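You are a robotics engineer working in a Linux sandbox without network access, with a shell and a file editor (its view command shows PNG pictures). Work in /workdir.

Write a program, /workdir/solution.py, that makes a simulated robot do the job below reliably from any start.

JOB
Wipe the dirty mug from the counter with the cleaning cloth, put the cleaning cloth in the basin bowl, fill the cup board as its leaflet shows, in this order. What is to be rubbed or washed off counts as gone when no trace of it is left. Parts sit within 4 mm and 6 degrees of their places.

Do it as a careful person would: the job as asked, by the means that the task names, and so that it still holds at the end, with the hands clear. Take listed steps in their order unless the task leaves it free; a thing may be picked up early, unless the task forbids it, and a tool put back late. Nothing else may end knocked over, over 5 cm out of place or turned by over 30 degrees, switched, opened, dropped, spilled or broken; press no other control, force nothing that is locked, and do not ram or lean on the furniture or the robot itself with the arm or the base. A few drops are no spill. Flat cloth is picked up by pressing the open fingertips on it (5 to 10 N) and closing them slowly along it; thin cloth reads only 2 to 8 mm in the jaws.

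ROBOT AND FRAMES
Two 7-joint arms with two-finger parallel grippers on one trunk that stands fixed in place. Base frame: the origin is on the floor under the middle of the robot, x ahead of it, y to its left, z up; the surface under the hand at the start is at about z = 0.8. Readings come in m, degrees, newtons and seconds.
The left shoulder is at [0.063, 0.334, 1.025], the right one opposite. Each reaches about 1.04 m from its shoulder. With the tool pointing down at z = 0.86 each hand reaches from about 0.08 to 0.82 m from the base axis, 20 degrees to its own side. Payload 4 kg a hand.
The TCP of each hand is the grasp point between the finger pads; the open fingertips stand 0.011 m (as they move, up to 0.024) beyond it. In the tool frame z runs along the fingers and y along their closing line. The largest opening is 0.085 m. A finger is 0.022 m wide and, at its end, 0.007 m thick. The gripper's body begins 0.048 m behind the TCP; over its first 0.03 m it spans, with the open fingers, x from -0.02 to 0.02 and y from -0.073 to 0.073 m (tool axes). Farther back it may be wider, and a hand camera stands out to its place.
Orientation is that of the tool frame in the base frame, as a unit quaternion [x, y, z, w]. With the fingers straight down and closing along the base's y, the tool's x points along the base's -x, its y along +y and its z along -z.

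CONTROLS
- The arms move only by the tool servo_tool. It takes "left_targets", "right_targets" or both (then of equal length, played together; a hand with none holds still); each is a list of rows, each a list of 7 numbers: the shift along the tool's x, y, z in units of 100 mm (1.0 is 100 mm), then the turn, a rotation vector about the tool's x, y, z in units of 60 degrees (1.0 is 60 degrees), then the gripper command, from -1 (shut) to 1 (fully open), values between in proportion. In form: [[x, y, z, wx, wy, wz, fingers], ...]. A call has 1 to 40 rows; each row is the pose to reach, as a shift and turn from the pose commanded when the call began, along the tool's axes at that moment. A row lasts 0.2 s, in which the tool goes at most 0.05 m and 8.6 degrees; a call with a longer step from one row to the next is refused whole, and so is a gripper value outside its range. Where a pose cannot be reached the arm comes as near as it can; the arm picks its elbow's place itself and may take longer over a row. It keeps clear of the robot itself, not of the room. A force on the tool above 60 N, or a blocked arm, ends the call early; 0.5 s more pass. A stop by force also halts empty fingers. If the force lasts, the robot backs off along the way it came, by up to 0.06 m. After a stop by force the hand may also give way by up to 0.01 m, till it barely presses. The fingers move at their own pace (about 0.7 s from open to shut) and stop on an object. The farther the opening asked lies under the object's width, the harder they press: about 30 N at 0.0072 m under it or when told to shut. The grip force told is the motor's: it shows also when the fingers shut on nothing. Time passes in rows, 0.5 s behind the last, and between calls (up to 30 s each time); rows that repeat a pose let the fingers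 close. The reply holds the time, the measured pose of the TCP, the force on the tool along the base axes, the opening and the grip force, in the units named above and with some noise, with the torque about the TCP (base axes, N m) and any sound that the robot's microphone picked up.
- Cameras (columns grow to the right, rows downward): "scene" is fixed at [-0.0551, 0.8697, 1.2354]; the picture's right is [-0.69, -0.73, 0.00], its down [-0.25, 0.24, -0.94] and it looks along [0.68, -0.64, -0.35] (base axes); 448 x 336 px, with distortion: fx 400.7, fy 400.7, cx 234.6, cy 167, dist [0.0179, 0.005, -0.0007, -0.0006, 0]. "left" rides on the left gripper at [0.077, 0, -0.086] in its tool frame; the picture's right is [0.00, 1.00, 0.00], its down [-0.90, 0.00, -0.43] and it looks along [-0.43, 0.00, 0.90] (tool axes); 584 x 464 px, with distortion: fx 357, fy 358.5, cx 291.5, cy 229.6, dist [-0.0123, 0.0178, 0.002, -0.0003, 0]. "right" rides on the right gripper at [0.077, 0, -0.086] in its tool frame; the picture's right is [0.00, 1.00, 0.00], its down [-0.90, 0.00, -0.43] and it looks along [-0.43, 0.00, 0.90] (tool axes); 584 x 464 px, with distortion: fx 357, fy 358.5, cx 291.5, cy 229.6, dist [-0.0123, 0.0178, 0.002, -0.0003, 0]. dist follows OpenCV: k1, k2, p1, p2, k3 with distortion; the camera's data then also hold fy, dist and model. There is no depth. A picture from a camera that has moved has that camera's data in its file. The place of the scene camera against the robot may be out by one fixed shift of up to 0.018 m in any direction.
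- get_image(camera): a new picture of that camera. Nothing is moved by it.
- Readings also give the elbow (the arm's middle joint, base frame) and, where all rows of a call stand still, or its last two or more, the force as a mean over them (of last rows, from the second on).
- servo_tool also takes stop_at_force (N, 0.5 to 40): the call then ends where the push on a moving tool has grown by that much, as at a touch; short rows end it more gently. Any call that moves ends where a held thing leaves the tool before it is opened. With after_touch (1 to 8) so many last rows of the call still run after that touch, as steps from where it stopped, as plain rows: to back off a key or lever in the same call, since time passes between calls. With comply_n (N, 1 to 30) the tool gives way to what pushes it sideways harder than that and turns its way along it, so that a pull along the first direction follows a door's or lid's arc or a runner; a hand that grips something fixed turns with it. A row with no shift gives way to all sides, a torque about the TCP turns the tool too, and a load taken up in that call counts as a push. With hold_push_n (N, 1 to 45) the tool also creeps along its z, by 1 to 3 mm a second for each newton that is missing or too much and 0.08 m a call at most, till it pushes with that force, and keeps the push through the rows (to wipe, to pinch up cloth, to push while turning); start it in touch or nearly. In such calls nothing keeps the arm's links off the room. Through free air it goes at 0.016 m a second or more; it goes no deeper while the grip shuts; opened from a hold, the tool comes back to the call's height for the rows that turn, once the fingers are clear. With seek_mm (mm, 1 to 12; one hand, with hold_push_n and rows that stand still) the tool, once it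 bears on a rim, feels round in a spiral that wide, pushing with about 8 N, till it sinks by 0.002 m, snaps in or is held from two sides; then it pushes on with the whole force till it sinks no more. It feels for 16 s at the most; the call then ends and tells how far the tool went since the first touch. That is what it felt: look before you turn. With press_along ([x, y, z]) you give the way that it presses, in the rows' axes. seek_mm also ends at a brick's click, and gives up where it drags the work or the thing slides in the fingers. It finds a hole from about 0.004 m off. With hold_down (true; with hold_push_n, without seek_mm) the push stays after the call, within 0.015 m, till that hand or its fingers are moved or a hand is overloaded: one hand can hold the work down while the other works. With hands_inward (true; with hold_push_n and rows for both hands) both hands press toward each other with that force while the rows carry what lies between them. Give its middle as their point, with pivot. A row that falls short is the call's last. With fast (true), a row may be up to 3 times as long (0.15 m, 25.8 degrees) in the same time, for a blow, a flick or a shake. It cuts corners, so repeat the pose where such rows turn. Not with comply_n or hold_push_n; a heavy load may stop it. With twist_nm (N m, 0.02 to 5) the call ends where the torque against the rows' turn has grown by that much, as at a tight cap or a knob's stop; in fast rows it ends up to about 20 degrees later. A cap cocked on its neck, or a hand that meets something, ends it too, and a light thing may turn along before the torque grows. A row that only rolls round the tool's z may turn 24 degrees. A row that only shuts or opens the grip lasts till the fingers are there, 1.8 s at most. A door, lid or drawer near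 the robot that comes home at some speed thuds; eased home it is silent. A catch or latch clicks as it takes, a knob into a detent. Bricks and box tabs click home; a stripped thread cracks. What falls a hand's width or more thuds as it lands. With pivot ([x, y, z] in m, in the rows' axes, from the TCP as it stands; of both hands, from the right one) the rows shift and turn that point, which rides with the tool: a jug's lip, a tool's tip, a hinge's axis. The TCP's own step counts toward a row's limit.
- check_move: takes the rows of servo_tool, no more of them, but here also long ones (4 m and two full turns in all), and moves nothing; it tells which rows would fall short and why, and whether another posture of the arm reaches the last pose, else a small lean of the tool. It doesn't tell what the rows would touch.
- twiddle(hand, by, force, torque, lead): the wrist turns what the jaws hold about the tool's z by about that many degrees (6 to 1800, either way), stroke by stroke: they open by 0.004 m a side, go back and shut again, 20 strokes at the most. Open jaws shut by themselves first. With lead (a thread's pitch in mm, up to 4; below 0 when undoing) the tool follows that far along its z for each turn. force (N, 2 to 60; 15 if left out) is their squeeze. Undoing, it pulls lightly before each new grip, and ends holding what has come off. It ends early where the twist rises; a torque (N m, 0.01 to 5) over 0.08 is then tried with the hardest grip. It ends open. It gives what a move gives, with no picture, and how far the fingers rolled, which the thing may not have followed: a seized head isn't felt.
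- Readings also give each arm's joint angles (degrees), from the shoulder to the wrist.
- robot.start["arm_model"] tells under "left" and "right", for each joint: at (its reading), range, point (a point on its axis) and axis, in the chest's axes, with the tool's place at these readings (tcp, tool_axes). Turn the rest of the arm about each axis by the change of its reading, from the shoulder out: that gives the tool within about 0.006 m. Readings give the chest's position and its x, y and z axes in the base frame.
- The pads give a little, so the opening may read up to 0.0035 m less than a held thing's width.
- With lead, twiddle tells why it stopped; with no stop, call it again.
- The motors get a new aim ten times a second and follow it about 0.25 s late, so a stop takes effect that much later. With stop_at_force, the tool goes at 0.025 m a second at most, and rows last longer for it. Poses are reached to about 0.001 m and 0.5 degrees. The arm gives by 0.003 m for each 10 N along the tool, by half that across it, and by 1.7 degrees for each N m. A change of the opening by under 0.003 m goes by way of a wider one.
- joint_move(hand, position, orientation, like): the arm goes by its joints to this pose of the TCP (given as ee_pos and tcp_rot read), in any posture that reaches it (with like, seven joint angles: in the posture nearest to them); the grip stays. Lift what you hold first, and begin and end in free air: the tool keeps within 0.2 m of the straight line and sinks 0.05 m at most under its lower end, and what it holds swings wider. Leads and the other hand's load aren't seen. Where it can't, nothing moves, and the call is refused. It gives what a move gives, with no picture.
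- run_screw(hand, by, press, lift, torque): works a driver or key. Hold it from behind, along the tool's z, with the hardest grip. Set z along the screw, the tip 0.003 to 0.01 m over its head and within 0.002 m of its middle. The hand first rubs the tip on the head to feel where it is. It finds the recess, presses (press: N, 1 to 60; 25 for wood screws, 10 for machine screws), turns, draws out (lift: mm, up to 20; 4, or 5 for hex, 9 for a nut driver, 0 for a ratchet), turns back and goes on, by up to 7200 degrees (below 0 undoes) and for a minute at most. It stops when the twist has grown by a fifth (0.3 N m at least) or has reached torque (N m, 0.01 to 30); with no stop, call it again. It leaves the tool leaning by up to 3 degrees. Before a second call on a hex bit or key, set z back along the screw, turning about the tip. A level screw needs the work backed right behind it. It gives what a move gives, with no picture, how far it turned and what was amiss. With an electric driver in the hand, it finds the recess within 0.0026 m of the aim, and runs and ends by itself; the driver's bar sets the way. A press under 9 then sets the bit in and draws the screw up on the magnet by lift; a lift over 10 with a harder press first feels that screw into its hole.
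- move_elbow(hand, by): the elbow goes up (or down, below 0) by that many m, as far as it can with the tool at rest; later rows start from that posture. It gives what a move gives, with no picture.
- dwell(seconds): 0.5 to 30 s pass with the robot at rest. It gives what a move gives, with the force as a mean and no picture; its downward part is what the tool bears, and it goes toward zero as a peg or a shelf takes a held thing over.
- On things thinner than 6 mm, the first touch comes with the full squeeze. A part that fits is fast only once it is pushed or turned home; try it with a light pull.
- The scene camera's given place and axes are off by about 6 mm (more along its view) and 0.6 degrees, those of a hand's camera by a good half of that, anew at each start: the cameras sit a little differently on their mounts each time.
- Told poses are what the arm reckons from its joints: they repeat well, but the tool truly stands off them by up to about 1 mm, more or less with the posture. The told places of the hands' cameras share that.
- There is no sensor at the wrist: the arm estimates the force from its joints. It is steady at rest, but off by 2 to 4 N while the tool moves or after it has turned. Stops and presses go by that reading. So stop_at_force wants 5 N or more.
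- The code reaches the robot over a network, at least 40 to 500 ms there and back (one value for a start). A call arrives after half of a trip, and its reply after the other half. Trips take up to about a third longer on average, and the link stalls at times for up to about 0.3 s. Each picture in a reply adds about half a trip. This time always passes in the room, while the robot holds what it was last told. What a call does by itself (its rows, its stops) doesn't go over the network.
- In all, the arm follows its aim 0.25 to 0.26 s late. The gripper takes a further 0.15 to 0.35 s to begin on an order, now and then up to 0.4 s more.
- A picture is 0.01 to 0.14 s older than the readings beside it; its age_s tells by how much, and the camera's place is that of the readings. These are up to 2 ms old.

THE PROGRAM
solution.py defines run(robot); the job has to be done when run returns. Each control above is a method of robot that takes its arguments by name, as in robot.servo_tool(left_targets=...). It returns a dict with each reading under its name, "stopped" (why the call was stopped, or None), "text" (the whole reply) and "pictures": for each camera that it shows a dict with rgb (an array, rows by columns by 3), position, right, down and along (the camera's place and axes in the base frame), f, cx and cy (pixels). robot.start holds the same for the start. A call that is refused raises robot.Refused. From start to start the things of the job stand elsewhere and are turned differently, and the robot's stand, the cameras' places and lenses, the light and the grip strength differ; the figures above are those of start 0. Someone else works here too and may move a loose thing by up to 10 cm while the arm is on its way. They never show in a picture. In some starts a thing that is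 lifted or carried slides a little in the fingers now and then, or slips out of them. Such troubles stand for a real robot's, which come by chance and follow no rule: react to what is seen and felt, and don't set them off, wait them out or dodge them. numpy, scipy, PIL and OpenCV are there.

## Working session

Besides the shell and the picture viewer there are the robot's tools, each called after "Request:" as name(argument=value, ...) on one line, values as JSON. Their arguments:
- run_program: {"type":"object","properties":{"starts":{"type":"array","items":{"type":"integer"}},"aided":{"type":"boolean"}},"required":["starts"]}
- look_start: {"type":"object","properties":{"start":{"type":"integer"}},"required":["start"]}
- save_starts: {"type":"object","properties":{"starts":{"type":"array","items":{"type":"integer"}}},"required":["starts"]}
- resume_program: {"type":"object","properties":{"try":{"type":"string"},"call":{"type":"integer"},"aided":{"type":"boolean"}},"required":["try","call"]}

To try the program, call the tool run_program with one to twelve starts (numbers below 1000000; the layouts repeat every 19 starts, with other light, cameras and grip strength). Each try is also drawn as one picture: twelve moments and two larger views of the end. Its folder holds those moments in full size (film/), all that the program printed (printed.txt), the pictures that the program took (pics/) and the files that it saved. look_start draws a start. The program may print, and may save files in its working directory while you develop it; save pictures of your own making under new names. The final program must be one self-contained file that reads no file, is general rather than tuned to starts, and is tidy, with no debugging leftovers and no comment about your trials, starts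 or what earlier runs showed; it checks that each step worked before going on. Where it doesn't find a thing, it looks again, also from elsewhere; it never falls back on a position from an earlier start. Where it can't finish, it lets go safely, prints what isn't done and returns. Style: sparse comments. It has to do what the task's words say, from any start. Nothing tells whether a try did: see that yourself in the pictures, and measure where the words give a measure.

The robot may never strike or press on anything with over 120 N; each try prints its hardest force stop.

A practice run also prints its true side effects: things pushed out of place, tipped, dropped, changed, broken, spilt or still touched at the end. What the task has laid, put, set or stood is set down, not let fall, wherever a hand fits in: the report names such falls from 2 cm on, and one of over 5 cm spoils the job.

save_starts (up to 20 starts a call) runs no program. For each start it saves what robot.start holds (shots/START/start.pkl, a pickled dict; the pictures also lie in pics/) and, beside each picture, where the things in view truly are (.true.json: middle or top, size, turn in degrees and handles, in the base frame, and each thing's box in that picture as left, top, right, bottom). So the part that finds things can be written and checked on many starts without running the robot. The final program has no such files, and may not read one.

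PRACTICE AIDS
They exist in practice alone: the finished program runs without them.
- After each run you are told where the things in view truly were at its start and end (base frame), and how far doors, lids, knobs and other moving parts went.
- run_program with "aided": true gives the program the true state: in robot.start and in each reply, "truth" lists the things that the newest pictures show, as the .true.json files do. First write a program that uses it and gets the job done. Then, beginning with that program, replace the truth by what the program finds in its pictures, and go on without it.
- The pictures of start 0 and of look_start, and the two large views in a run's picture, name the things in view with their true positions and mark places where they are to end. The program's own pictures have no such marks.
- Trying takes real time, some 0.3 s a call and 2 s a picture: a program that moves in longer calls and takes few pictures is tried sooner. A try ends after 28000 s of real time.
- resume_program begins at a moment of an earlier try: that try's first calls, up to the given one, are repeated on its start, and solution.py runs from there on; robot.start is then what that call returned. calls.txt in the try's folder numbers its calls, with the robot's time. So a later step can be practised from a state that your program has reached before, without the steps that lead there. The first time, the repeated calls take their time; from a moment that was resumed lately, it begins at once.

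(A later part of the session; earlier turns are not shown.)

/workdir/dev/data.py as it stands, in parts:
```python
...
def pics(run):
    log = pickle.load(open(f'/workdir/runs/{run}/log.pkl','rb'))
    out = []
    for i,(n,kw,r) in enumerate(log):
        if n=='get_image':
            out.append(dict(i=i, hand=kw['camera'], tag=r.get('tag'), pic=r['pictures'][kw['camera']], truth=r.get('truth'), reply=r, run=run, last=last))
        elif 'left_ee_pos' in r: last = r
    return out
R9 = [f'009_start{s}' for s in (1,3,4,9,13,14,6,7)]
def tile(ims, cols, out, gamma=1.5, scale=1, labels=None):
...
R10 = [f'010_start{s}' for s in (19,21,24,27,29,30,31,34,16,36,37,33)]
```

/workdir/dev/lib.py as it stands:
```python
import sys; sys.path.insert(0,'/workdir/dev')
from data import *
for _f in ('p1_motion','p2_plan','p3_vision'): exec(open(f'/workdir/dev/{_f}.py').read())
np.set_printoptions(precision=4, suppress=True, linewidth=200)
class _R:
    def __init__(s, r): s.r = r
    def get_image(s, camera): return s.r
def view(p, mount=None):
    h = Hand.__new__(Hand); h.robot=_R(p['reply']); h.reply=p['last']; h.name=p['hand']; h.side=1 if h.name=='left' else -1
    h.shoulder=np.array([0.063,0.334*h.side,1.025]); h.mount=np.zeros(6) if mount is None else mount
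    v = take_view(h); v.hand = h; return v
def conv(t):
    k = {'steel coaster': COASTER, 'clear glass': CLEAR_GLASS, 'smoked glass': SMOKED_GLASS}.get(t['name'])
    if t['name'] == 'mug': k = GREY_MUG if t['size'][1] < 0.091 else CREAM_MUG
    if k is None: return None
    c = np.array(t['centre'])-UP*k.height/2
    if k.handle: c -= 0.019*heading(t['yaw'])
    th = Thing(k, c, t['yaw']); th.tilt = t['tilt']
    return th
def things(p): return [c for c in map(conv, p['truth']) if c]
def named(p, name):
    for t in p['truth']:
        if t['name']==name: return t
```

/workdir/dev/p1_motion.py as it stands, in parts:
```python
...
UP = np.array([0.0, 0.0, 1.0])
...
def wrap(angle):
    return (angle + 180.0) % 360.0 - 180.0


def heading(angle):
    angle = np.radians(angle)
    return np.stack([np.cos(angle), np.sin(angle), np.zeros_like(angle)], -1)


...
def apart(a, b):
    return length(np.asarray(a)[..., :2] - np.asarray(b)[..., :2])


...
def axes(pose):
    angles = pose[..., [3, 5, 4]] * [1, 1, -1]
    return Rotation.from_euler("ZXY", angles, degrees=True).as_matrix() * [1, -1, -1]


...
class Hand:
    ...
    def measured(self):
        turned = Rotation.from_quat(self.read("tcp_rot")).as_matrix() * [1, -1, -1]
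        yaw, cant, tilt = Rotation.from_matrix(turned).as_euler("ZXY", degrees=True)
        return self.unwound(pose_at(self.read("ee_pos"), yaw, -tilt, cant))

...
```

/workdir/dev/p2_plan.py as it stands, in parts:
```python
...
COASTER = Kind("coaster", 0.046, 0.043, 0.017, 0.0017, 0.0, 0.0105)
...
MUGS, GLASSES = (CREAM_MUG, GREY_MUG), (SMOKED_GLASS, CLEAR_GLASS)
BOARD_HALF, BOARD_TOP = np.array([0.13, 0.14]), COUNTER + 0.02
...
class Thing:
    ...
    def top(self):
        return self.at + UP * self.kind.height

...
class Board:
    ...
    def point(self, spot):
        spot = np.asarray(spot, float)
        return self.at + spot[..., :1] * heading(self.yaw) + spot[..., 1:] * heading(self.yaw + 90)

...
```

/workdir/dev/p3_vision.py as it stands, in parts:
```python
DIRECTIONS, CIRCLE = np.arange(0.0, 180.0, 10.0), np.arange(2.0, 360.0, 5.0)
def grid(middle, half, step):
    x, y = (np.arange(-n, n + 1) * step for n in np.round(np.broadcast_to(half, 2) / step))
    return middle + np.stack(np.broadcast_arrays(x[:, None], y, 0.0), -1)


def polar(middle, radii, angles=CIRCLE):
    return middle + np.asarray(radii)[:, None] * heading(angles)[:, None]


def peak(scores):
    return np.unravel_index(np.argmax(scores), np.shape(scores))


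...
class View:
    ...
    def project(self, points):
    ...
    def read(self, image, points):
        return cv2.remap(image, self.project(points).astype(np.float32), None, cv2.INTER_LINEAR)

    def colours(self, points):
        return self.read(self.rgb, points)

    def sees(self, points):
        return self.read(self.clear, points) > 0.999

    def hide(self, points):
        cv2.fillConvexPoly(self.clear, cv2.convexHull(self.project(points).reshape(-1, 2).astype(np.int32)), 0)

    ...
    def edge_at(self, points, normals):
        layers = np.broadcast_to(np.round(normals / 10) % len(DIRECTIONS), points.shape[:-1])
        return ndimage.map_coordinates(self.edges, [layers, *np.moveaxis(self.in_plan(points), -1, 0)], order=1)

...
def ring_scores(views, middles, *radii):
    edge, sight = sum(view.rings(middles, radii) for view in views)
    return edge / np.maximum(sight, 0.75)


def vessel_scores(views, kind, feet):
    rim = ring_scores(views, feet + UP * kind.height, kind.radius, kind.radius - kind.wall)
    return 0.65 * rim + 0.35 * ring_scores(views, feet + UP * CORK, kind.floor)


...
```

```bash
cd /workdir && cat dev/data.py dev/mont.py; sed -n '/^def run/,$p' runs/008_start16/solution.py | head -150; cat /tmp/mounts.json | head -30; ls /tmp/*.py
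```

```text
import pickle, glob, numpy as np, sys
sys.path.insert(0,'/workdir/dev')
def pics(run):
    log = pickle.load(open(f'/workdir/runs/{run}/log.pkl','rb'))
    out = []
    for i,(n,kw,r) in enumerate(log):
        if n=='get_image':
            out.append(dict(i=i, hand=kw['camera'], tag=r.get('tag'), pic=r['pictures'][kw['camera']], truth=r.get('truth'), reply=r, run=run, last=last))
        elif 'left_ee_pos' in r: last = r
    return out
R9 = [f'009_start{s}' for s in (1,3,4,9,13,14,6,7)]
def tile(ims, cols, out, gamma=1.5, scale=1, labels=None):
    import cv2
    ims = [np.dstack([m]*3) if m.ndim==2 else m for m in ims]
    ims = [(255*(np.clip(m,0,255)/255)**(1/gamma)).astype('uint8') for m in ims]
    if scale!=1: ims=[cv2.resize(m,None,fx=scale,fy=scale,interpolation=cv2.INTER_AREA if scale<1 else cv2.INTER_CUBIC) for m in ims]
    h=max(m.shape[0] for m in ims); w=max(m.shape[1] for m in ims)
    W=np.zeros((h*((len(ims)+cols-1)//cols), w*min(cols,len(ims)),3),'uint8')
    for k,m in enumerate(ims):
        m=np.ascontiguousarray(m)
        if labels: cv2.putText(m,str(labels[k]),(3,12),cv2.FONT_HERSHEY_SIMPLEX,0.4,(0,255,255),1)
        W[k//cols*h:k//cols*h+m.shape[0], k%cols*w:k%cols*w+m.shape[1]]=m
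    cv2.imwrite(out,W[...,::-1])
R10 = [f'010_start{s}' for s in (19,21,24,27,29,30,31,34,16,36,37,33)]
import sys
from PIL import Image, ImageDraw
def mont(files,out,cols=3,scale=1.0,gain=1.0):
    ims=[Image.open(f).convert('RGB') for f in files]
    w=int(max(i.width for i in ims)*scale);h=int(max(i.height for i in ims)*scale)
    W=Image.new('RGB',(w*min(cols,len(ims)),h*((len(ims)+cols-1)//cols)))
    for k,(i,f) in enumerate(zip(ims,files)):
        i=i.resize((int(i.width*scale),int(i.height*scale)),Image.LANCZOS).point(lambda v:min(255,int(255*(v/255)**(1/gain))))
        ImageDraw.Draw(i).text((3,3),f.split('/')[-1],fill=(0,255,255))
        W.paste(i,((k%cols)*w,(k//cols)*h))
    W.save(out)
if __name__=='__main__':
    mont(sys.argv[5:],sys.argv[1],int(sys.argv[2]),float(sys.argv[3]),float(sys.argv[4]))
def run(robot):
    var = None
    for k in range(12):
        try: os.mkdir(f'/tmp/var/{k}'); var = k; break
        except FileExistsError: pass
        except Exception as e: print(e); var = int(robot.start['pictures']['scene']['rgb'].sum()) % 8; break
    print('VARIANT', var); t0 = time.time()
    b = Bot(robot)
    u = rz(107)@V(1,0,0)
    c = V(0.352,-0.321,0.8)-u*0.019
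    cl = V(0.785,-0.382,0.8)
    Z = V(0,0,1)
    R = tool(0, 20)
    Rl = tool(107-180, 65)
    hp = c+u*0.073+V(0,0,0.052)
    b.jgo('right', (0.6,-0.45,1.1), R, [10,20,0,80,0,60,0])
    b.jgo('left', V(0.42,0.0,1.12), tool(-60,15), [45,10,0,90,0,60,0])
    Rt = tool(107-180, 25); top = campose(c+Z*0.087, 0.135, Rt)
    Ro = tool(107-180, 50); obl = campose(c+Z*0.07, 0.17, Ro)
    b.both(b.line('left', [(top+Z*0.05,Rt,None),(top,Rt,None),(top,Rt,None)]), b.line('right', [(cl+V(-0.03,0,0.15),R,None),(cl+Z*0.07,R,None)]))
    b.shot('left')
    b.go('left', obl, Ro, hold=1); b.shot('left')
    print('wall', time.time()-t0)
    def hold(): return b.line('left', [(hp-Rl[:,2]*0.04+Z*0.06, Rl, 0.04), (hp-Rl[:,2]*0.04, Rl, 0.04), (hp, Rl, 0.04), (hp, Rl, 0.04), (hp, Rl, 0)], step=0.03)
    gz = 0.045 if var == 4 else 0.032
    b.both(hold(), b.line('right', [(cl+Z*gz,R,None),(None,None,None),(None,None,0)], step=0.01))
    over = c+Z*0.24
    R0 = tool(0)
    b.play('right', b.line('right', [(cl+V(-0.06,0,0.25),R,None),(over,R0,None)], step=0.045))
    def sweep(z, off, a0, a1, stepdeg=8.4, tilt=0, sync=True):
        n = int(np.ceil(abs(a1-a0)/stepdeg)); out = []
        for a in np.linspace(a0, a1, n+1):
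            d = rz(a)@V(1,0,0)
            Rr = rz(a)@ry(-tilt)@(R0 if sync else rz(-a)@R0)
            out.append((c+Z*z+d*off, Rr, None))
        return out
    def do(ways, turn=8.5, **kw): b.play('right', b.line('right', ways, step=0.012, turn=turn), **kw)
    for rnd in range(2):
        b.go('right', c+Z*0.12, R0, step=0.03)
        if var in (0, 4):
            do([(c+Z*0.062, R0, None)])
            do(sweep(0.062,0,0,150,22), turn=23)
            for k in range(1+rnd):
                do(sweep(0.062,0,150,0,22), turn=23); do(sweep(0.062,0,0,-150,22), turn=23); b.shot('left')
                do(sweep(0.062,0,-150,0,22), turn=23); do(sweep(0.062,0,0,150,22), turn=23)
            do(sweep(0.062,0,150,0,22), turn=23)
        elif var == 1:
            r = (0.012, 0.018)[rnd]
            do([(c+Z*0.075, R0, None)]); do(sweep(0.075,r,0,360,20,sync=False)); b.shot('left'); do(sweep(0.075,r,0,450,20,sync=False))
        elif var == 2:
            r = (0.012, 0.018)[rnd]
            do([(c+Z*0.07, R0, None)]); do(sweep(0.07,r,0,150)); b.shot('left'); do(sweep(0.07,r,150,0)); do(sweep(0.07,r,0,-150)); do(sweep(0.07,-r,-150,0))
        elif var == 3:
            r, tl = ((0.010, 15), (0.014, 20))[rnd]
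            do([(c+Z*0.07, R0, None)]); do(sweep(0.07,r,0,360,20,tl,sync=False)); b.shot('left'); do(sweep(0.07,r,0,450,20,tl,sync=False))
        elif var == 5:
            g = (0.035, 0.048)[rnd]
            do([(c+Z*0.062, R0, None)]); do([(c+Z*0.075, R0, None), (None,None,g)])
            do(sweep(0.075,0,0,150,22), turn=23); b.shot('left')
            do(sweep(0.075,0,150,0,22), turn=23); do(sweep(0.075,0,0,-150,22), turn=23); do(sweep(0.075,0,-150,0,22), turn=23)
            do([(c+Z*0.07, R0, None), (None,None,0)])
        elif var == 6:
            r = (0.02, 0.024)[rnd]
            do([(c+Z*0.062, R0, None)]); do([(c+Z*0.08, R0, None)]); do(sweep(0.08,r,0,360,20,sync=False)); b.shot('left'); do(sweep(0.08,r,0,450,20,sync=False))
        elif var == 7:
            do([(c+Z*0.062, R0, None)])
            if rnd: do(sweep(0.062,0,0,90,22), turn=23); do(sweep(0.062,0,90,0,22), turn=23)
        b.play('right', b.line('right', [(c+Z*0.085,R0,None),(c+Z*0.25,R0,None),(V(0.5,-0.55,1.08),R0,None)], step=0.04))
        b.play('left', b.line('left', [(None,None,0.05),(hp-Rl[:,2]*0.03+Z*0.06,Rl,0.085),(obl,Ro,None),(obl,Ro,None)])); b.shot('left')
        b.go('left', top, Rt, hold=1); b.shot('left'); brief(b.truth,'mug')
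        print('wall', time.time()-t0)
        if rnd == 0: b.both(hold(), b.line('right', [(over,R0,None)], step=0.02))
    print(' '*1800, 'VARIANT', var)
{"010_start19": [-0.0003291447020785279, 0.00011544398715881919, -0.005978090718251056, -0.004697286260899726, 0.00378652081030033, 0.006498877805363016], "010_start21": [0.0021345070346748267, -0.002060690781253872, 0.002812919947240918, -0.004083348273649381, 0.0019200330343635524, 0.0027881627153022977], "010_start24": [-0.00140973413846951, -0.0017130364728059064, -0.001147909744771949, -0.008897094456413119, 0.002955602212622641, 0.009266367067016229], "010_start27": [-1.5984740937969367e-05, 0.003946948420721247, 0.0021438076693288443, 0.0007792212249261723, -0.0024606260443009982, -0.00040818240847474523], "010_start29": [-0.002916042730358271, 0.003832189552593885, -0.0033835577004288965, -0.0053150513464904695, -0.010525525180919782, 0.00038195375468005926], "010_start30": [0.0020961094344077373, 0.0006840746280657818, -0.001934552576256844, -0.008154666422399886, 0.0030886582136338565, 0.007761680353906699], "010_start31": [-6.181758432453537e-05, 0.006233790159741326, 0.0017372468961626344, 0.002744399081343289, -0.00043058245852826233, 0.0037973573181489606], "010_start34": [-0.003161718594989234, 0.0030331436245010493, -0.0026681802982695658, 0.0033900173660982888, -0.0010586656828961236, 0.009732712729027539], "010_start16": [-0.0015182789423223697, 0.0017348887432211732, -0.0007012794410672489, -0.003126116415341493, -0.004542335353167246, 0.008385349968582338], "010_start36": [0.0012483771718089563, 0.0017613990373654622, -0.0038773472768260367, 0.004713824497704608, 0.001438323163759792, 0.00961174096127966], "010_start37": [-0.000985256059298058, 0.0002439906726912581, -0.004669736440921555, -0.0005930099835261297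, 0.0005208043700217492, 0.006595583894609791], "010_start33": [-0.00017448673487771284, -0.000693624424102286, 0.00484117257148127, 0.0031206349800219253, -0.0017414570794602182, 0.005376202442896402]}/tmp/t.py
/tmp/t1.py
/tmp/t2.py
/tmp/t3.py
/tmp/t4.py
/tmp/t5.py
/tmp/tab.py
```

View /workdir/start0/pics/000_scene.png

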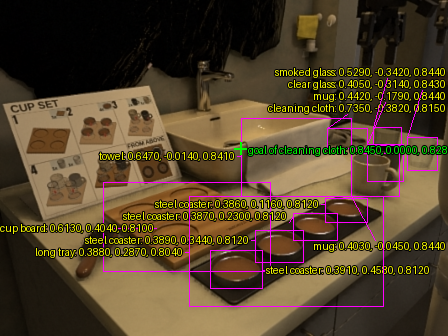

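```bash
cd /workdir && ls -lt /tmp/*.py | head; cat $(ls -t /tmp/*.py | head -1)
```

```text
-rw-r--r-- 1 agent agent 1717 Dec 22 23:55 /tmp/t1.py
-rw-r--r-- 1 agent agent 1360 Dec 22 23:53 /tmp/t4.py
-rw-r--r-- 1 agent agent 1185 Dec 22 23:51 /tmp/t5.py
-rw-r--r-- 1 agent agent 1732 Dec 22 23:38 /tmp/t3.py
-rw-r--r-- 1 agent agent  658 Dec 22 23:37 /tmp/t2.py
-rw-r--r-- 1 agent agent 1051 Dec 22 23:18 /tmp/t.py
-rw-r--r-- 1 agent agent  812 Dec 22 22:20 /tmp/tab.py
exec(open('/workdir/dev/lib.py').read().replace("for _f in ('p1_motion','p2_plan','p3_vision'): exec(open(f'/workdir/dev/{_f}.py').read())",
 "for _f in ('p1_motion','p2_plan','p3_vision'): exec(open(f'/workdir/dev/{_f}.py').read().replace('+ np.median(energy','+ float(sys.argv[1])*np.median(energy').replace('np.maximum(sight, 0.75)','(sight + 0.2)'))"))
for run in R10:
    P=[p for p in pics(run) if p['tag']=='survey']
    V=[view(p) for p in P]
    T=[t for p in P for t in things(p)]
    b=named(P[-1],'cup board'); B=Board(np.array([*b['centre'][:2],BOARD_TOP]),b['yaw'])
    for v in V: v.edges; v.hide(B.point((BOARD_HALF+0.005)*[[1,1],[1,-1],[-1,1],[-1,-1]]))
    out=[]
    for kinds,n,W in (((COASTER,),4,V[4:]),(MUGS,2,V[:4]),(GLASSES,2,V[:4])):
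        pts=grid(np.array([0.47,0,0.803 if n==4 else 0.8]),(0.28,0.72),0.001)
        A=np.array([vessel_scores(W,kind,pts) for kind in kinds]); S=A.max(0); o=''; kind=kinds[0]
        for k in range(n+1):
            i=peak(S); t=min(T,key=lambda t:apart(t.at,pts[i]))
            o+=f" {S[i]:.2f}{t.kind.name[:2] if apart(t.at,pts[i])<0.012 else '--'}"
            if n==2 and k<2:
                w=min(W,key=lambda w:apart(w.lens,pts[i])); top=pts[i]+UP*kind.height
                inner=np.median(w.colours(polar(top,np.linspace(0.005,kind.radius-0.004,10))).sum(-1)); outer=np.percentile(w.colours(polar(top,kind.radius+np.array([0.004,0.008]))).sum(-1),65)
                o+=f"({A[0][i]-A[1][i]:+.2f},{inner/outer:.2f})"
            S[apart(pts,pts[i])<0.06]=0
            if k<n:
                for v in V: v.hide(np.array([polar(pts[i]+UP*h,[kind.radius+0.008]) for h in (0,kind.height)]))
        out.append(o)
    print(run[9:],' |'.join(out))
```

```bash
cd /workdir && cat > /tmp/a.py <<'E'
exec(open('/workdir/dev/lib.py').read())
P = pics('010_start21')
tile([p['pic']['rgb'] for p in P][:12], 4, '/tmp/o.png', 1.6, 0.66, [f"{p['hand']} {p['tag']}" for p in P])
E
python3 /tmp/a.py
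```

```text
(no output)
```

View /tmp/o.png

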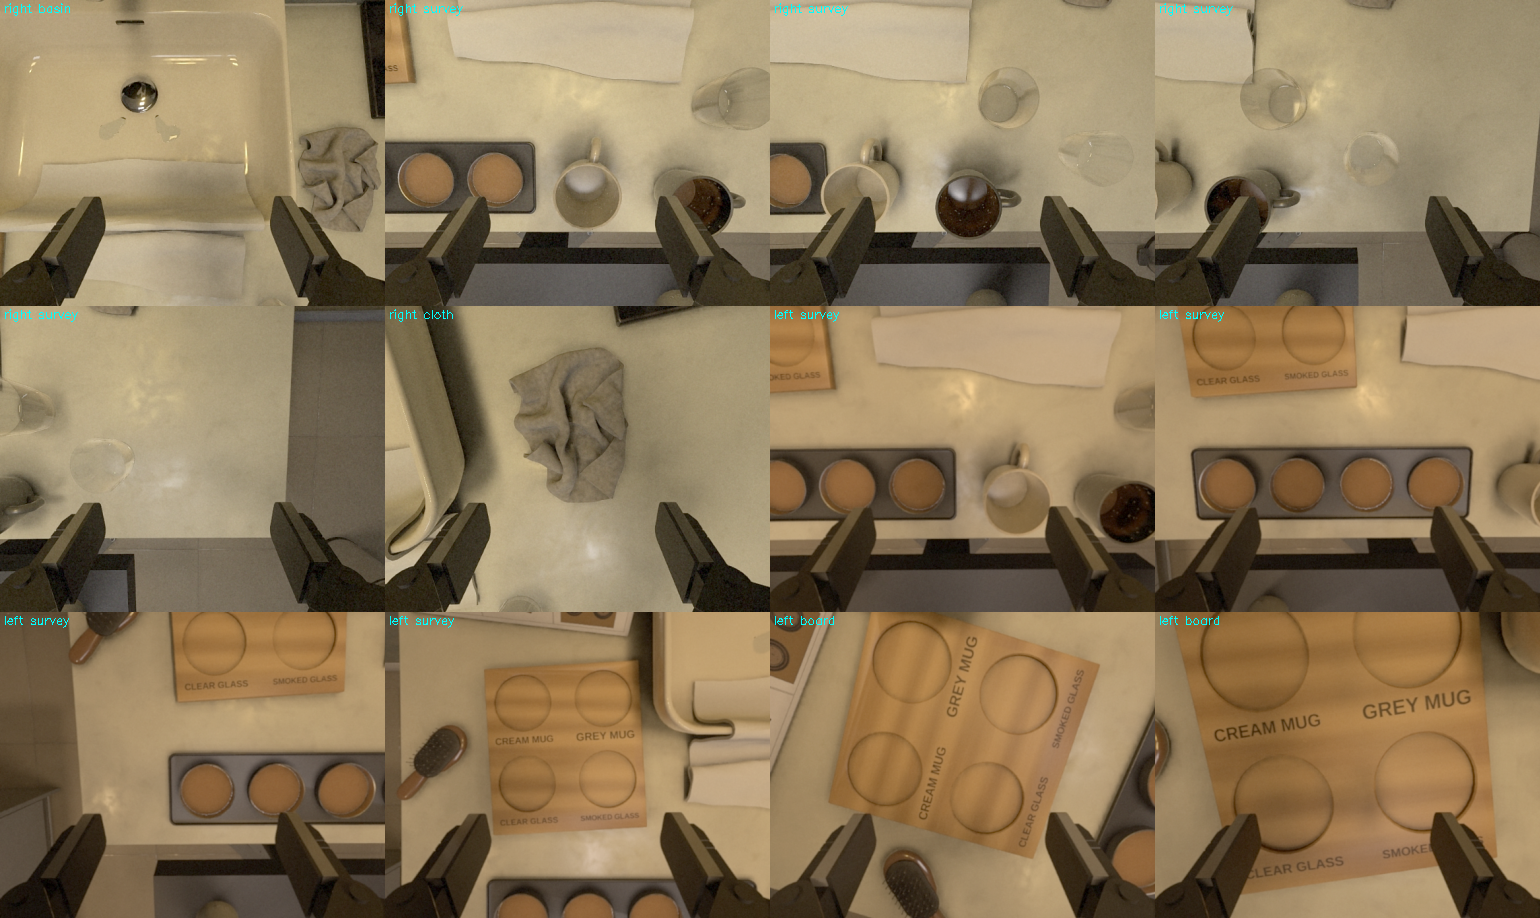

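```bash
cd /workdir && sed -i 's|return edge / np.maximum(sight, 0.75)|return edge / (sight + 0.2)|' dev/p3_vision.py && cat > /tmp/a.py <<'E'
exec(open('/workdir/dev/lib.py').read())
import time
ims=[];lab=[]
for run in R10:
    t0=time.time()
    P=[p for p in pics(run) if p['tag']=='survey']
    V=[view(p) for p in P]
    T=[t for p in P for t in things(p)]
    bowl=np.array(named(pics(run)[0],'basin bowl')['top'])
    b=named(P[-1],'cup board'); B=Board(np.array([*b['centre'][:2],BOARD_TOP]),b['yaw'])
    for v in V: v.edges; v.hide(B.point((BOARD_HALF+0.005)*[[1,1],[1,-1],[-1,1],[-1,-1]]))
    out=[]
    for kinds,n,W in (((COASTER,),4,V[4:]),(MUGS,2,V[:4]),(GLASSES,2,V[:4])):
        pts=grid(np.array([0.47,0,0.803 if n==4 else 0.8]),(0.28,0.72),0.001)
        A=np.array([vessel_scores(W,kind,pts) for kind in kinds]); S=A.max(0); o=''; kind=kinds[0]
        for k in range(n+1):
            i=peak(S); t=min(T,key=lambda t:apart(t.at,pts[i]))
            ok=apart(t.at,pts[i])<0.012
            o+=f" {S[i]:.2f}{t.kind.name[:2] if ok else '--'}"
            if kinds is GLASSES and not ok:
                o+=str((pts[i]-bowl)[:2].round(2))
                w=min(W,key=lambda w:apart(w.lens,pts[i])); im=w.rgb.copy()
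                for h,r in ((kind.height,kind.radius),(0,kind.floor)):
                    for q in w.project(polar(pts[i]+UP*h,[r]))[::3,0]: cv2.circle(im,tuple(q.astype(int)),1,(255,0,0),-1)
                ims.append(im); lab.append(f'{run} {S[i]:.2f}')
            S[apart(pts,pts[i])<0.06]=0
            if k<n:
                for v in V: v.hide(np.array([polar(pts[i]+UP*h,[kind.radius+0.008]) for h in (0,kind.height)]))
        out.append(o)
    print(run[9:],' |'.join(out), round(time.time()-t0,1))
tile(ims,4,'/tmp/o.png',1.6,0.6,lab)
E
python3 /tmp/a.py
```

```text
19  0.50co 0.49co 0.48co 0.44co 0.24cr | 0.49gr 0.48cr 0.26sm | 0.45sm 0.42cl 0.23--[-0.46  0.08] 7.0
21  0.48co 0.46co 0.44co 0.44co 0.26-- | 0.44gr 0.44cr 0.31sm | 0.41sm 0.34cl 0.33--[-0.45  0.07] 6.9
24  0.50co 0.48co 0.47co 0.47co 0.35-- | 0.41cr 0.34gr 0.25-- | 0.38sm 0.26cl 0.25--[-0.46  0.08] 7.0
27  0.49co 0.49co 0.47co 0.43co 0.24cr | 0.49cr 0.46gr 0.24sm | 0.46sm 0.35cl 0.23--[-0.44  0.16] 7.0
29  0.49co 0.47co 0.47co 0.46co 0.24gr | 0.39gr 0.35cr 0.29sm | 0.42cl 0.40sm 0.22--[-0.46  0.08] 7.0
30  0.50co 0.50co 0.47co 0.44co 0.29-- | 0.51gr 0.45cr 0.30sm | 0.40sm 0.32cl 0.22--[-0.44  0.09] 7.0
31  0.50co 0.49co 0.48co 0.47co 0.28gr | 0.43cr 0.33gr 0.24-- | 0.34sm 0.28cl 0.21--[-0.49  0.09] 6.9
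34  0.50co 0.49co 0.49co 0.47co 0.28-- | 0.49gr 0.48cr 0.27sm | 0.40sm 0.31--[-0.45  0.12] 0.31cl 6.7
16  0.51co 0.51co 0.49co 0.49co 0.23cr | 0.55cr 0.48gr 0.28sm | 0.46sm 0.35cl 0.26--[-0.45  0.08] 6.5
36  0.52co 0.49co 0.47co 0.44co 0.25-- | 0.46cr 0.41gr 0.28-- | 0.49sm 0.33--[-0.45  0.05] 0.32cl 6.3
37  0.52co 0.51co 0.47co 0.44co 0.25cr | 0.49gr 0.45cr 0.25sm | 0.48sm 0.42cl 0.23--[-0.45  0.03] 6.2
33  0.50co 0.49co 0.45co 0.44co 0.29-- | 0.43gr 0.38cr 0.22sm | 0.41sm 0.31cl 0.20--[-0.42  0.13] 6.6
```

View /tmp/o.png

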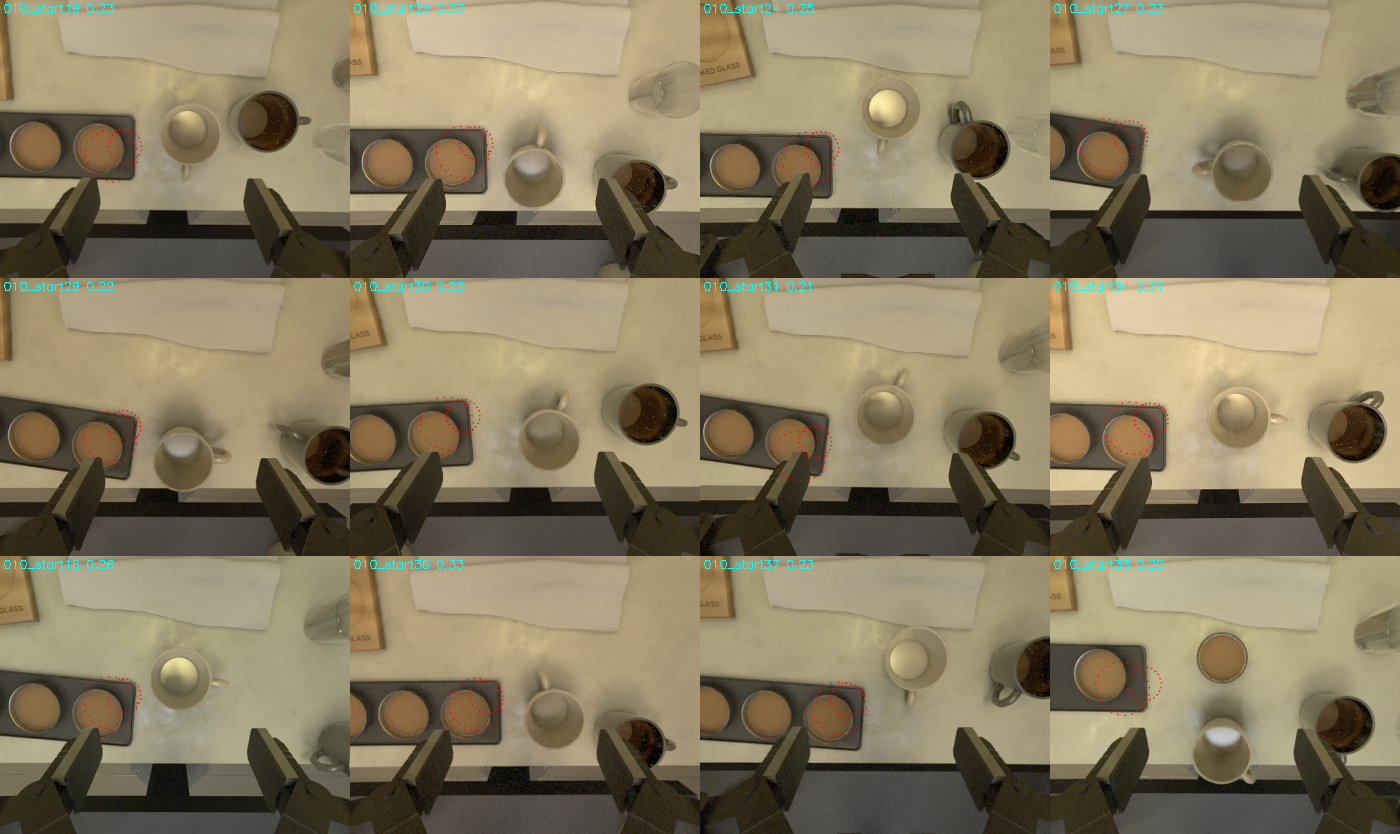

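```bash
cd /workdir && cat > /tmp/a.py <<'E'
exec(open('/workdir/dev/lib.py').read())
ims=[];lab=[]
for run in R9:
    for p in pics(run):
        if p['tag'] in('before','after'):
            v=view(p); T=things(p)
            if not T: continue
            t=min(T,key=lambda t:apart(t.at,v.lens))
            if t.kind.handle:
                g=grid(t.at+UP*0.07,0.11,0.001)[::-1,::-1]
                ims.append(v.colours(g)); lab.append(f"{run[9:]} {p['tag']} {t.yaw}")
print(len(ims))
tile(ims,7,'/tmp/o.png',1.6,1,lab)
E
python3 /tmp/a.py
```

```text
20
```

View /tmp/o.png

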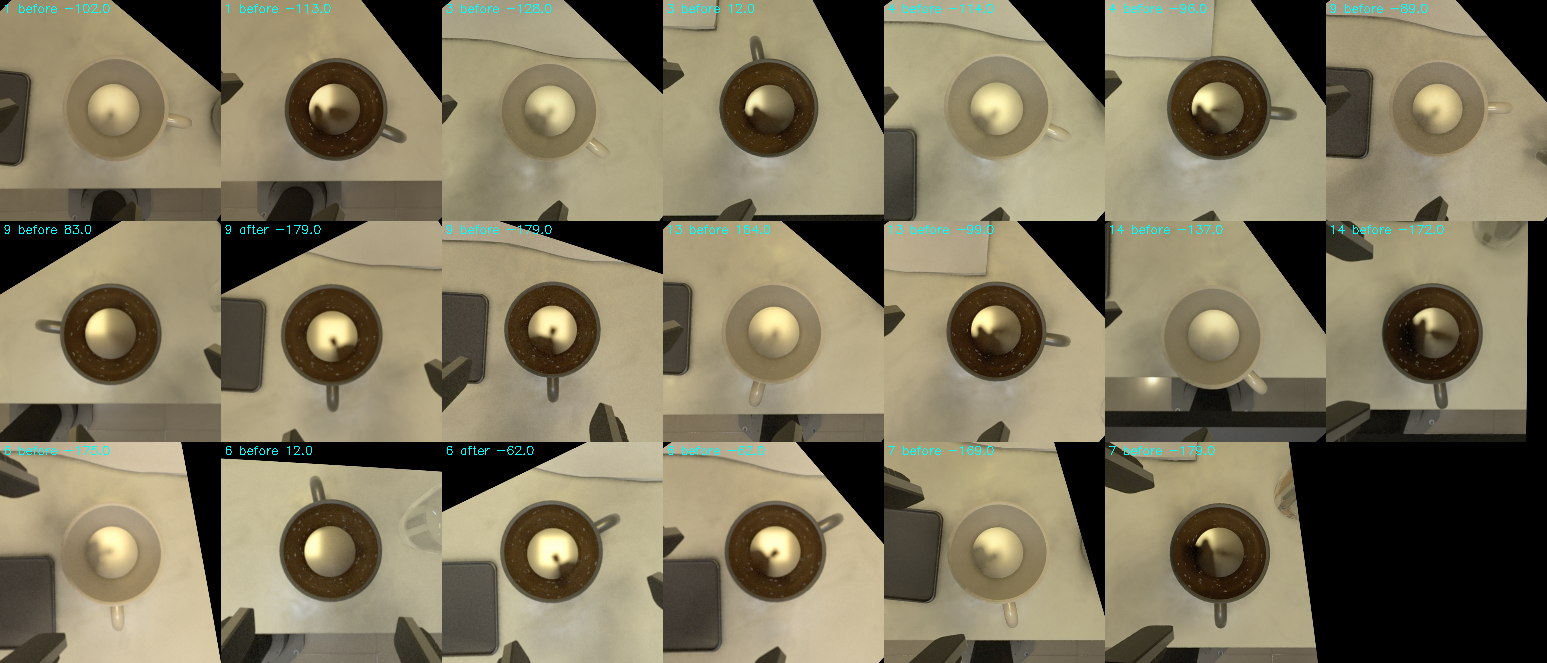

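```bash
cd /workdir && cat >> dev/p3_vision.py <<'E'


def find_vessel(view, thing, within):
    """Where a thing stands near its known place, and how well it shows."""
    kind, feet = thing.kind, grid(thing.at, within, 0.001)
    scores = vessel_scores([view], kind, feet)
    foot, offsets = feet[peak(scores)], np.linspace(-0.002, 0.002, 21)
    rim = polar(foot + UP * kind.height, kind.radius + offsets)
    edges = sum(view.edge_at(rim - inward * heading(CIRCLE)[:, None], CIRCLE[:, None]) for inward in (0, kind.wall))
    weights, off = edges.max(1), offsets[edges.argmax(1)]
    fit = least_squares(lambda v: weights * (heading(CIRCLE) @ v + v[2] - off) / 0.0003, np.zeros(3), loss="soft_l1")
    return foot + fit.x * [1, 1, 0], scores.max()


def find_handle(view, mug):
    yaws = np.arange(-180.0, 180.0, 0.5)
    bar = polar(mug.at, HANDLE_BAR[:, 0], yaws) + UP * HANDLE_BAR[:, 1:]
    sides = [np.max([view.edge_at(bar + side * half * heading(yaws + 90)[:, None], yaws[:, None] + 90).mean(1)
                     for half in (0.0055, 0.006, 0.0065)], axis=0) for side in (1, -1)]
    scores = ndimage.gaussian_filter1d(np.sqrt((sides[0] + 0.05) * (sides[1] + 0.05)), 1, mode="wrap")
    return yaws[scores.argmax()], scores
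E
sed -i 's|^MUGS, GLASSES = .*|&\nHANDLE_BAR = np.array([[0.053, 0.07], [0.057, 0.07], [0.061, 0.069], [0.065, 0.067], [0.069, 0.064], [0.073, 0.06]])|' dev/p2_plan.py
cat > /tmp/a.py <<'E'
exec(open('/workdir/dev/lib.py').read())
ims=[];lab=[]
import collections
res=collections.defaultdict(list)
for run in R9:
    for p in pics(run):
        if p['tag'] in('before','after'):
            v=view(p); T=things(p)
            if not T: continue
            t=min(T,key=lambda t:apart(t.at,v.lens)-t.top[2]/4)
            at,s=find_vessel(v,t,0.12)
            feet=grid(t.at,0.12,0.001); S=vessel_scores([v],t.kind,feet); far=apart(feet,t.at)>0.02
            s2=S[far].max()
            for o in T: far&=apart(feet,o.at)>0.06
            e=(at-t.at)@axes(v.hand.measured())*1000
            line=f"{run[9:]:3}{p['hand'][0]} {p['tag']:6} s {s:.2f} 2nd {s2:.2f} {S[far].max():.2f} err {e[0]:5.1f} {e[1]:5.1f} off {apart(v.lens,t.at):.2f}"
            if t.kind.handle:
                y,sc=find_handle(v,Thing(t.kind,at)); yaws=np.arange(-180,180,.5)
                line+=f" yaw {wrap(y-t.yaw):5.1f} {sc.max():.2f} {sc[abs(wrap(yaws-t.yaw))>8].max():.2f}"
            res[t.kind.name].append((line,s,s2,S[far].max()))
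for k,v in res.items():
    a=np.array([x[1:] for x in v]); print(k,len(v),'min s',a[:,0].min().round(2),'max 2nd',a[:,1].max().round(2),a[:,2].max().round(2))
    if k!='coaster':
        for x in v: print('  ',x[0])
E
python3 /tmp/a.py
```

```text
coaster 67 min s 0.25 max 2nd 0.42 0.3
cream mug 16 min s 0.27 max 2nd 0.2 0.2
   1  l before s 0.35 2nd 0.16 0.16 err   4.1   2.0 off 0.00 yaw   1.0 0.49 0.24
   1  l after  s 0.31 2nd 0.17 0.17 err   2.7   1.3 off 0.00 yaw   0.0 0.46 0.21
   3  l before s 0.48 2nd 0.15 0.15 err  -2.5  -1.9 off 0.00 yaw   0.5 0.56 0.29
   3  l after  s 0.27 2nd 0.17 0.15 err  -5.3  -3.9 off 0.00 yaw   1.0 0.47 0.26
   4  l before s 0.35 2nd 0.16 0.16 err   5.0   1.6 off 0.00 yaw   1.5 0.47 0.26
   4  l after  s 0.31 2nd 0.18 0.16 err   2.9  -0.4 off 0.00 yaw   1.5 0.43 0.24
   9  l before s 0.35 2nd 0.16 0.16 err   1.6  -1.1 off 0.00 yaw   0.0 0.55 0.24
   9  l after  s 0.37 2nd 0.19 0.16 err   0.6  -1.8 off 0.00 yaw   0.5 0.56 0.21
   13 l before s 0.70 2nd 0.16 0.16 err  -0.8   0.7 off 0.00 yaw   0.5 0.64 0.29
   13 l after  s 0.35 2nd 0.20 0.20 err   0.5   7.9 off 0.01 yaw   1.5 0.43 0.16
   14 l before s 0.59 2nd 0.14 0.14 err  -4.9   2.3 off 0.00 yaw   0.0 0.64 0.45
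   14 l after  s 0.38 2nd 0.17 0.16 err  -5.5   1.2 off 0.00 yaw   0.5 0.39 0.18
   6  l before s 0.46 2nd 0.17 0.17 err   1.5   1.4 off 0.00 yaw   0.0 0.52 0.28
   6  l after  s 0.38 2nd 0.19 0.18 err   1.3   1.9 off 0.01 yaw  -0.5 0.44 0.24
   7  l before s 0.67 2nd 0.15 0.15 err   3.7   1.0 off 0.00 yaw   0.5 0.64 0.29
   7  l after  s 0.42 2nd 0.18 0.18 err   2.8   1.3 off 0.01 yaw   0.0 0.49 0.22
grey mug 19 min s 0.33 max 2nd 0.33 0.21
   1  l before s 0.34 2nd 0.17 0.17 err   3.8   1.5 off 0.00 yaw  -0.5 0.79 0.27
   1  l after  s 0.36 2nd 0.20 0.17 err   2.7   1.1 off 0.01 yaw 161.0 0.48 0.48
   3  l before s 0.55 2nd 0.16 0.16 err  -2.7  -3.8 off 0.00 yaw   0.0 0.80 0.25
   3  l after  s 0.33 2nd 0.19 0.19 err  -3.6  -1.9 off 0.01 yaw   0.5 0.60 0.26
   4  l before s 0.33 2nd 0.16 0.16 err   5.4  -0.3 off 0.00 yaw   0.0 0.77 0.22
   9  r before s 0.44 2nd 0.21 0.21 err  -2.2  -1.1 off 0.00 yaw   0.0 0.80 0.22
   9  r after  s 0.42 2nd 0.16 0.16 err  -3.5  -1.4 off 0.01 yaw  -0.5 0.81 0.22
   9  l before s 0.38 2nd 0.16 0.16 err   0.9  -2.3 off 0.00 yaw   1.0 0.75 0.31
   9  l after  s 0.36 2nd 0.21 0.21 err   2.7   1.2 off 0.01 yaw -179.0 0.67 0.67
   13 l before s 0.64 2nd 0.15 0.15 err   1.5   1.0 off 0.00 yaw   0.5 0.80 0.24
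   13 l after  s 0.58 2nd 0.27 0.16 err   0.7   1.8 off 0.01 yaw 173.5 0.53 0.53
   14 l before s 0.54 2nd 0.16 0.16 err  -3.5   1.9 off 0.00 yaw  -0.5 0.83 0.31
   14 l after  s 0.55 2nd 0.21 0.18 err  -4.5   1.8 off 0.01 yaw 173.5 0.55 0.55
   6  r before s 0.36 2nd 0.17 0.17 err   1.5  -0.9 off 0.00 yaw   0.5 0.81 0.27
   6  r after  s 0.33 2nd 0.19 0.19 err   0.4  -0.8 off 0.01 yaw   0.0 0.80 0.23
   6  l before s 0.42 2nd 0.17 0.17 err   1.9   0.6 off 0.00 yaw   0.0 0.79 0.27
   6  l after  s 0.52 2nd 0.20 0.16 err   1.7   2.1 off 0.01 yaw 178.0 0.48 0.48
   7  l before s 0.60 2nd 0.15 0.15 err   3.8   1.1 off 0.00 yaw   0.0 0.83 0.27
   7  l after  s 0.41 2nd 0.33 0.18 err   3.0   1.1 off 0.01 yaw 177.0 0.69 0.69
smoked glass 24 min s 0.04 max 2nd 0.31 0.27
   1  r before s 0.61 2nd 0.23 0.14 err   3.7  -2.1 off 0.00
   1  r after  s 0.57 2nd 0.17 0.17 err   4.4  -1.6 off 0.00
   1  l before s 0.33 2nd 0.17 0.17 err   3.5   0.6 off 0.00
   1  l after  s 0.44 2nd 0.19 0.17 err   3.2   0.7 off 0.01
   3  l before s 0.04 2nd 0.04 0.04 err  -9.0 -129.6 off 0.38
   3  l before s 0.05 2nd 0.05 0.05 err -37.3 -111.5 off 0.36
   4  r before s 0.39 2nd 0.26 0.26 err  -4.7  -2.7 off 0.00
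   4  r after  s 0.45 2nd 0.16 0.16 err  -3.3  -2.4 off 0.00
   4  l before s 0.27 2nd 0.17 0.17 err   5.2  -4.9 off 0.01
   4  l after  s 0.28 2nd 0.27 0.27 err   5.5  -0.6 off 0.00
   9  r before s 0.38 2nd 0.23 0.23 err  -2.3  -0.9 off 0.06
   9  r after  s 0.36 2nd 0.16 0.15 err  -2.7  -0.9 off 0.00
   9  l before s 0.46 2nd 0.18 0.18 err   2.4  -1.0 off 0.00
   9  l after  s 0.32 2nd 0.23 0.23 err   1.9  -1.2 off 0.00
   13 l before s 0.66 2nd 0.15 0.15 err  -0.0  -0.2 off 0.00
   13 l after  s 0.59 2nd 0.23 0.23 err   1.1   0.2 off 0.00
   14 l before s 0.47 2nd 0.19 0.19 err  -4.1   1.2 off 0.00
   14 l after  s 0.49 2nd 0.26 0.26 err  -4.8   1.3 off 0.00
   6  r before s 0.38 2nd 0.20 0.20 err   0.5  -1.7 off 0.00
   6  r after  s 0.33 2nd 0.17 0.17 err  -0.2  -0.9 off 0.00
   6  l before s 0.38 2nd 0.18 0.18 err   0.9   0.9 off 0.00
   6  l after  s 0.36 2nd 0.26 0.26 err   0.6   0.9 off 0.00
   7  l before s 0.54 2nd 0.31 0.16 err   3.1   1.1 off 0.00
   7  l after  s 0.54 2nd 0.21 0.21 err   2.7   0.2 off 0.00
clear glass 21 min s 0.2 max 2nd 0.29 0.21
   1  r before s 0.45 2nd 0.18 0.18 err   3.6  -1.8 off 0.00
   1  r after  s 0.46 2nd 0.20 0.20 err   3.7  -1.8 off 0.00
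   1  l before s 0.32 2nd 0.17 0.17 err   3.7   2.2 off 0.00
   1  l after  s 0.29 2nd 0.26 0.19 err   3.9  -1.3 off 0.00
   4  r before s 0.26 2nd 0.21 0.21 err  -4.2  -2.0 off 0.00
   4  r after  s 0.34 2nd 0.18 0.18 err  -4.8  -2.2 off 0.00
   4  l before s 0.25 2nd 0.18 0.18 err   4.2  -2.0 off 0.00
   4  l after  s 0.29 2nd 0.21 0.19 err   6.0  -0.9 off 0.00
   9  r before s 0.35 2nd 0.18 0.18 err  -2.8  -2.5 off 0.00
   9  r after  s 0.34 2nd 0.17 0.17 err  -3.3  -1.0 off 0.00
   9  l before s 0.33 2nd 0.18 0.17 err   1.7   0.6 off 0.00
   9  l after  s 0.20 2nd 0.19 0.19 err   2.2  -0.6 off 0.00
   13 l before s 0.37 2nd 0.20 0.20 err   0.3  -0.6 off 0.00
   13 l after  s 0.43 2nd 0.26 0.18 err   0.7   0.4 off 0.00
   14 l before s 0.32 2nd 0.16 0.16 err  -7.5   1.6 off 0.09
   6  r before s 0.36 2nd 0.17 0.17 err   0.7  -1.4 off 0.00
   6  r after  s 0.29 2nd 0.17 0.17 err  -0.3  -1.6 off 0.00
   6  l before s 0.31 2nd 0.17 0.17 err   1.3   0.5 off 0.00
   6  l after  s 0.25 2nd 0.19 0.16 err   1.8   1.3 off 0.00
   7  l before s 0.49 2nd 0.21 0.21 err   2.7   0.2 off 0.00
   7  l after  s 0.40 2nd 0.29 0.21 err   3.8  -0.4 off 0.00
```

```bash
cd /workdir && cat > /tmp/a.py <<'E'
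exec(open('/workdir/dev/lib.py').read())
ims=[];lab=[];ims2=[];ims3=[]
for run in R10:
    p=[p for p in pics(run) if p['tag']=='cloth'][0]; v=view(p); c=named(p,'cleaning cloth')
    g=grid(np.array([*c['centre'][:2],0.815]),0.22,0.002)[::-1,::-1]
    im=v.read(cv2.GaussianBlur(v.rgb,(0,0),1),g)
    ims.append(im); lab.append(f"{run[9:]} {c['yaw']} {c['size']}")
    L=np.log(im+5); b=L.mean(-1)
    ims2.append(np.abs(cv2.GaussianBlur(b,(0,0),1)-cv2.GaussianBlur(b,(0,0),2))*6000)
    ref=np.median(L[v.sees(g)],axis=0)
    d=L-ref; d-=d.mean(-1,keepdims=True)
    ims3.append(128+d*1500)
tile(ims[:6]+ims2[:6]+ims3[:6]+ims[6:]+ims3[6:],6,'/tmp/o.png',1.3,1,lab[:6]+['']*12+lab[6:]+['']*6)
E
python3 /tmp/a.py
```

```text
Traceback (most recent call last):
  File "/tmp/a.py", line 7, in <module>
    ims.append(im); lab.append(f"{run[9:]} {c['yaw']} {c['size']}")
                                            ~^^^^^^^
KeyError: 'yaw'
```

View /tmp/o.png

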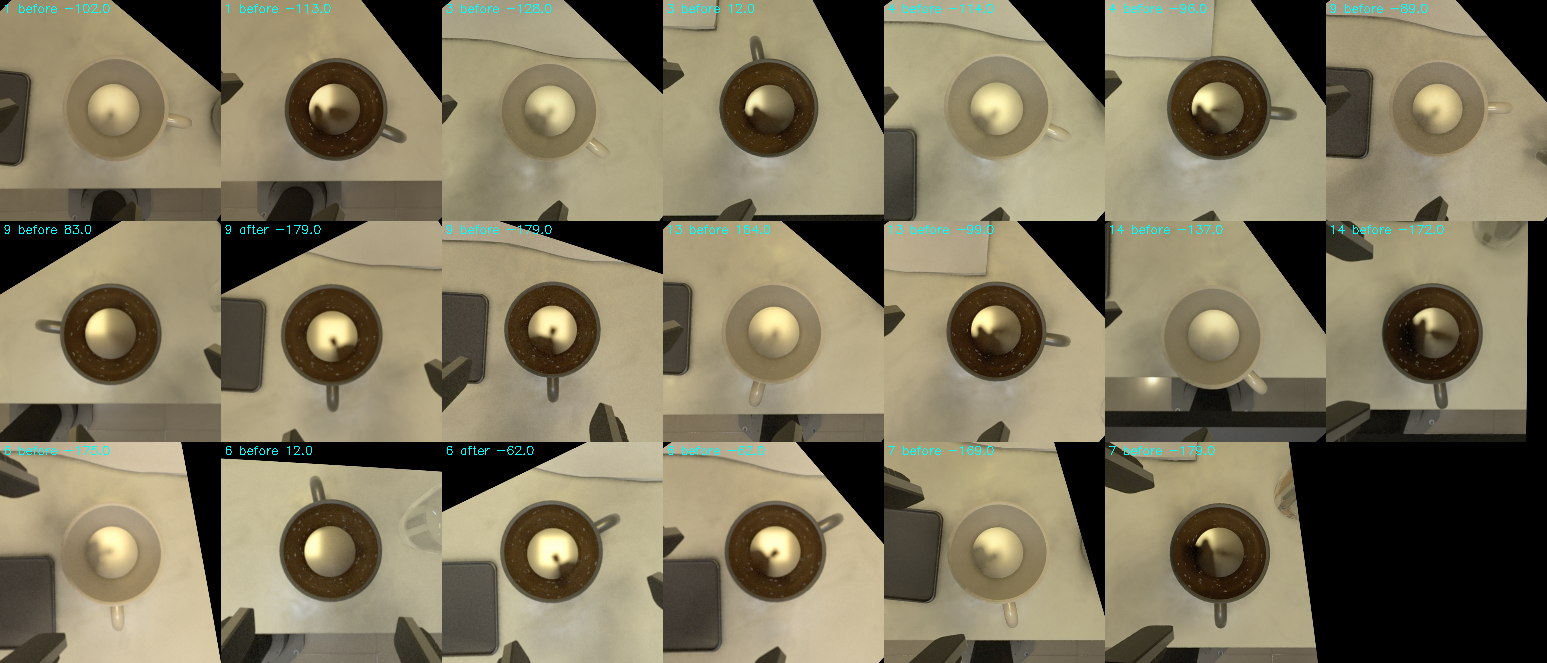

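```bash
cd /workdir && sed -i "s/ {c\['yaw'\]}//" /tmp/a.py && python3 /tmp/a.py; ls runs/008_start16 runs/008_start16/pics; ls runs/00[2-7]*
```

```text
runs/008_start16:
calls.txt
film
film.png
pics
printed.txt
solution.py

runs/008_start16/pics:
000_left.json
000_left.png
000_right.json
000_right.png
000_scene.json
000_scene.png
006_left.json
006_left.png
009_left.json
009_left.png
018_left.json
018_left.png
024_left.json
024_left.png
026_left.json
026_left.png
035_left.json
035_left.png
041_left.json
041_left.png
043_left.json
043_left.png
runs/002_start1:
pics

runs/003_start0:
calls.txt
film
film.png
pics
printed.txt
solution.py

runs/004_start16:
calls.txt
film
film.png
pics
printed.txt
solution.py

runs/005_start16:
calls.txt
film
film.png
pics
printed.txt
solution.py

runs/006_start1:
calls.txt
film
film.png
log.pkl
pics
printed.txt
solution.py

runs/006_start14:
calls.txt
film
film.png
log.pkl
pics
printed.txt
solution.py

runs/006_start3:
calls.txt
film
film.png
log.pkl
pics
printed.txt
solution.py

runs/006_start4:
calls.txt
film
film.png
log.pkl
pics
printed.txt
solution.py

runs/007_start16:
calls.txt
film
film.png
pics
printed.txt
solution.pyTraceback (most recent call last):
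  File "/tmp/a.py", line 7, in <module>
    ims.append(im); lab.append(f"{run[9:]} {c['size']}")
                                            ~^^^^^^^^
KeyError: 'size'
```

```bash
cd /workdir && sed -i "s/ {c\['size'\]}//" /tmp/a.py && echo "print(c)" >> /tmp/a.py && python3 /tmp/a.py
```

```text
{'name': 'cleaning cloth', 'centre': [0.735, -0.382, 0.815], 'corners': [[0.808, -0.314, 0.817], [0.649, -0.338, 0.804], [0.633, -0.407, 0.813], [0.808, -0.451, 0.805]], 'top_z': 0.843, 'own_corners': [[0.678, -0.374, 0.822], [0.762, -0.396, 0.834], [0.795, -0.313, 0.804], [0.715, -0.307, 0.813]], 'lies_open': 0.41}
```

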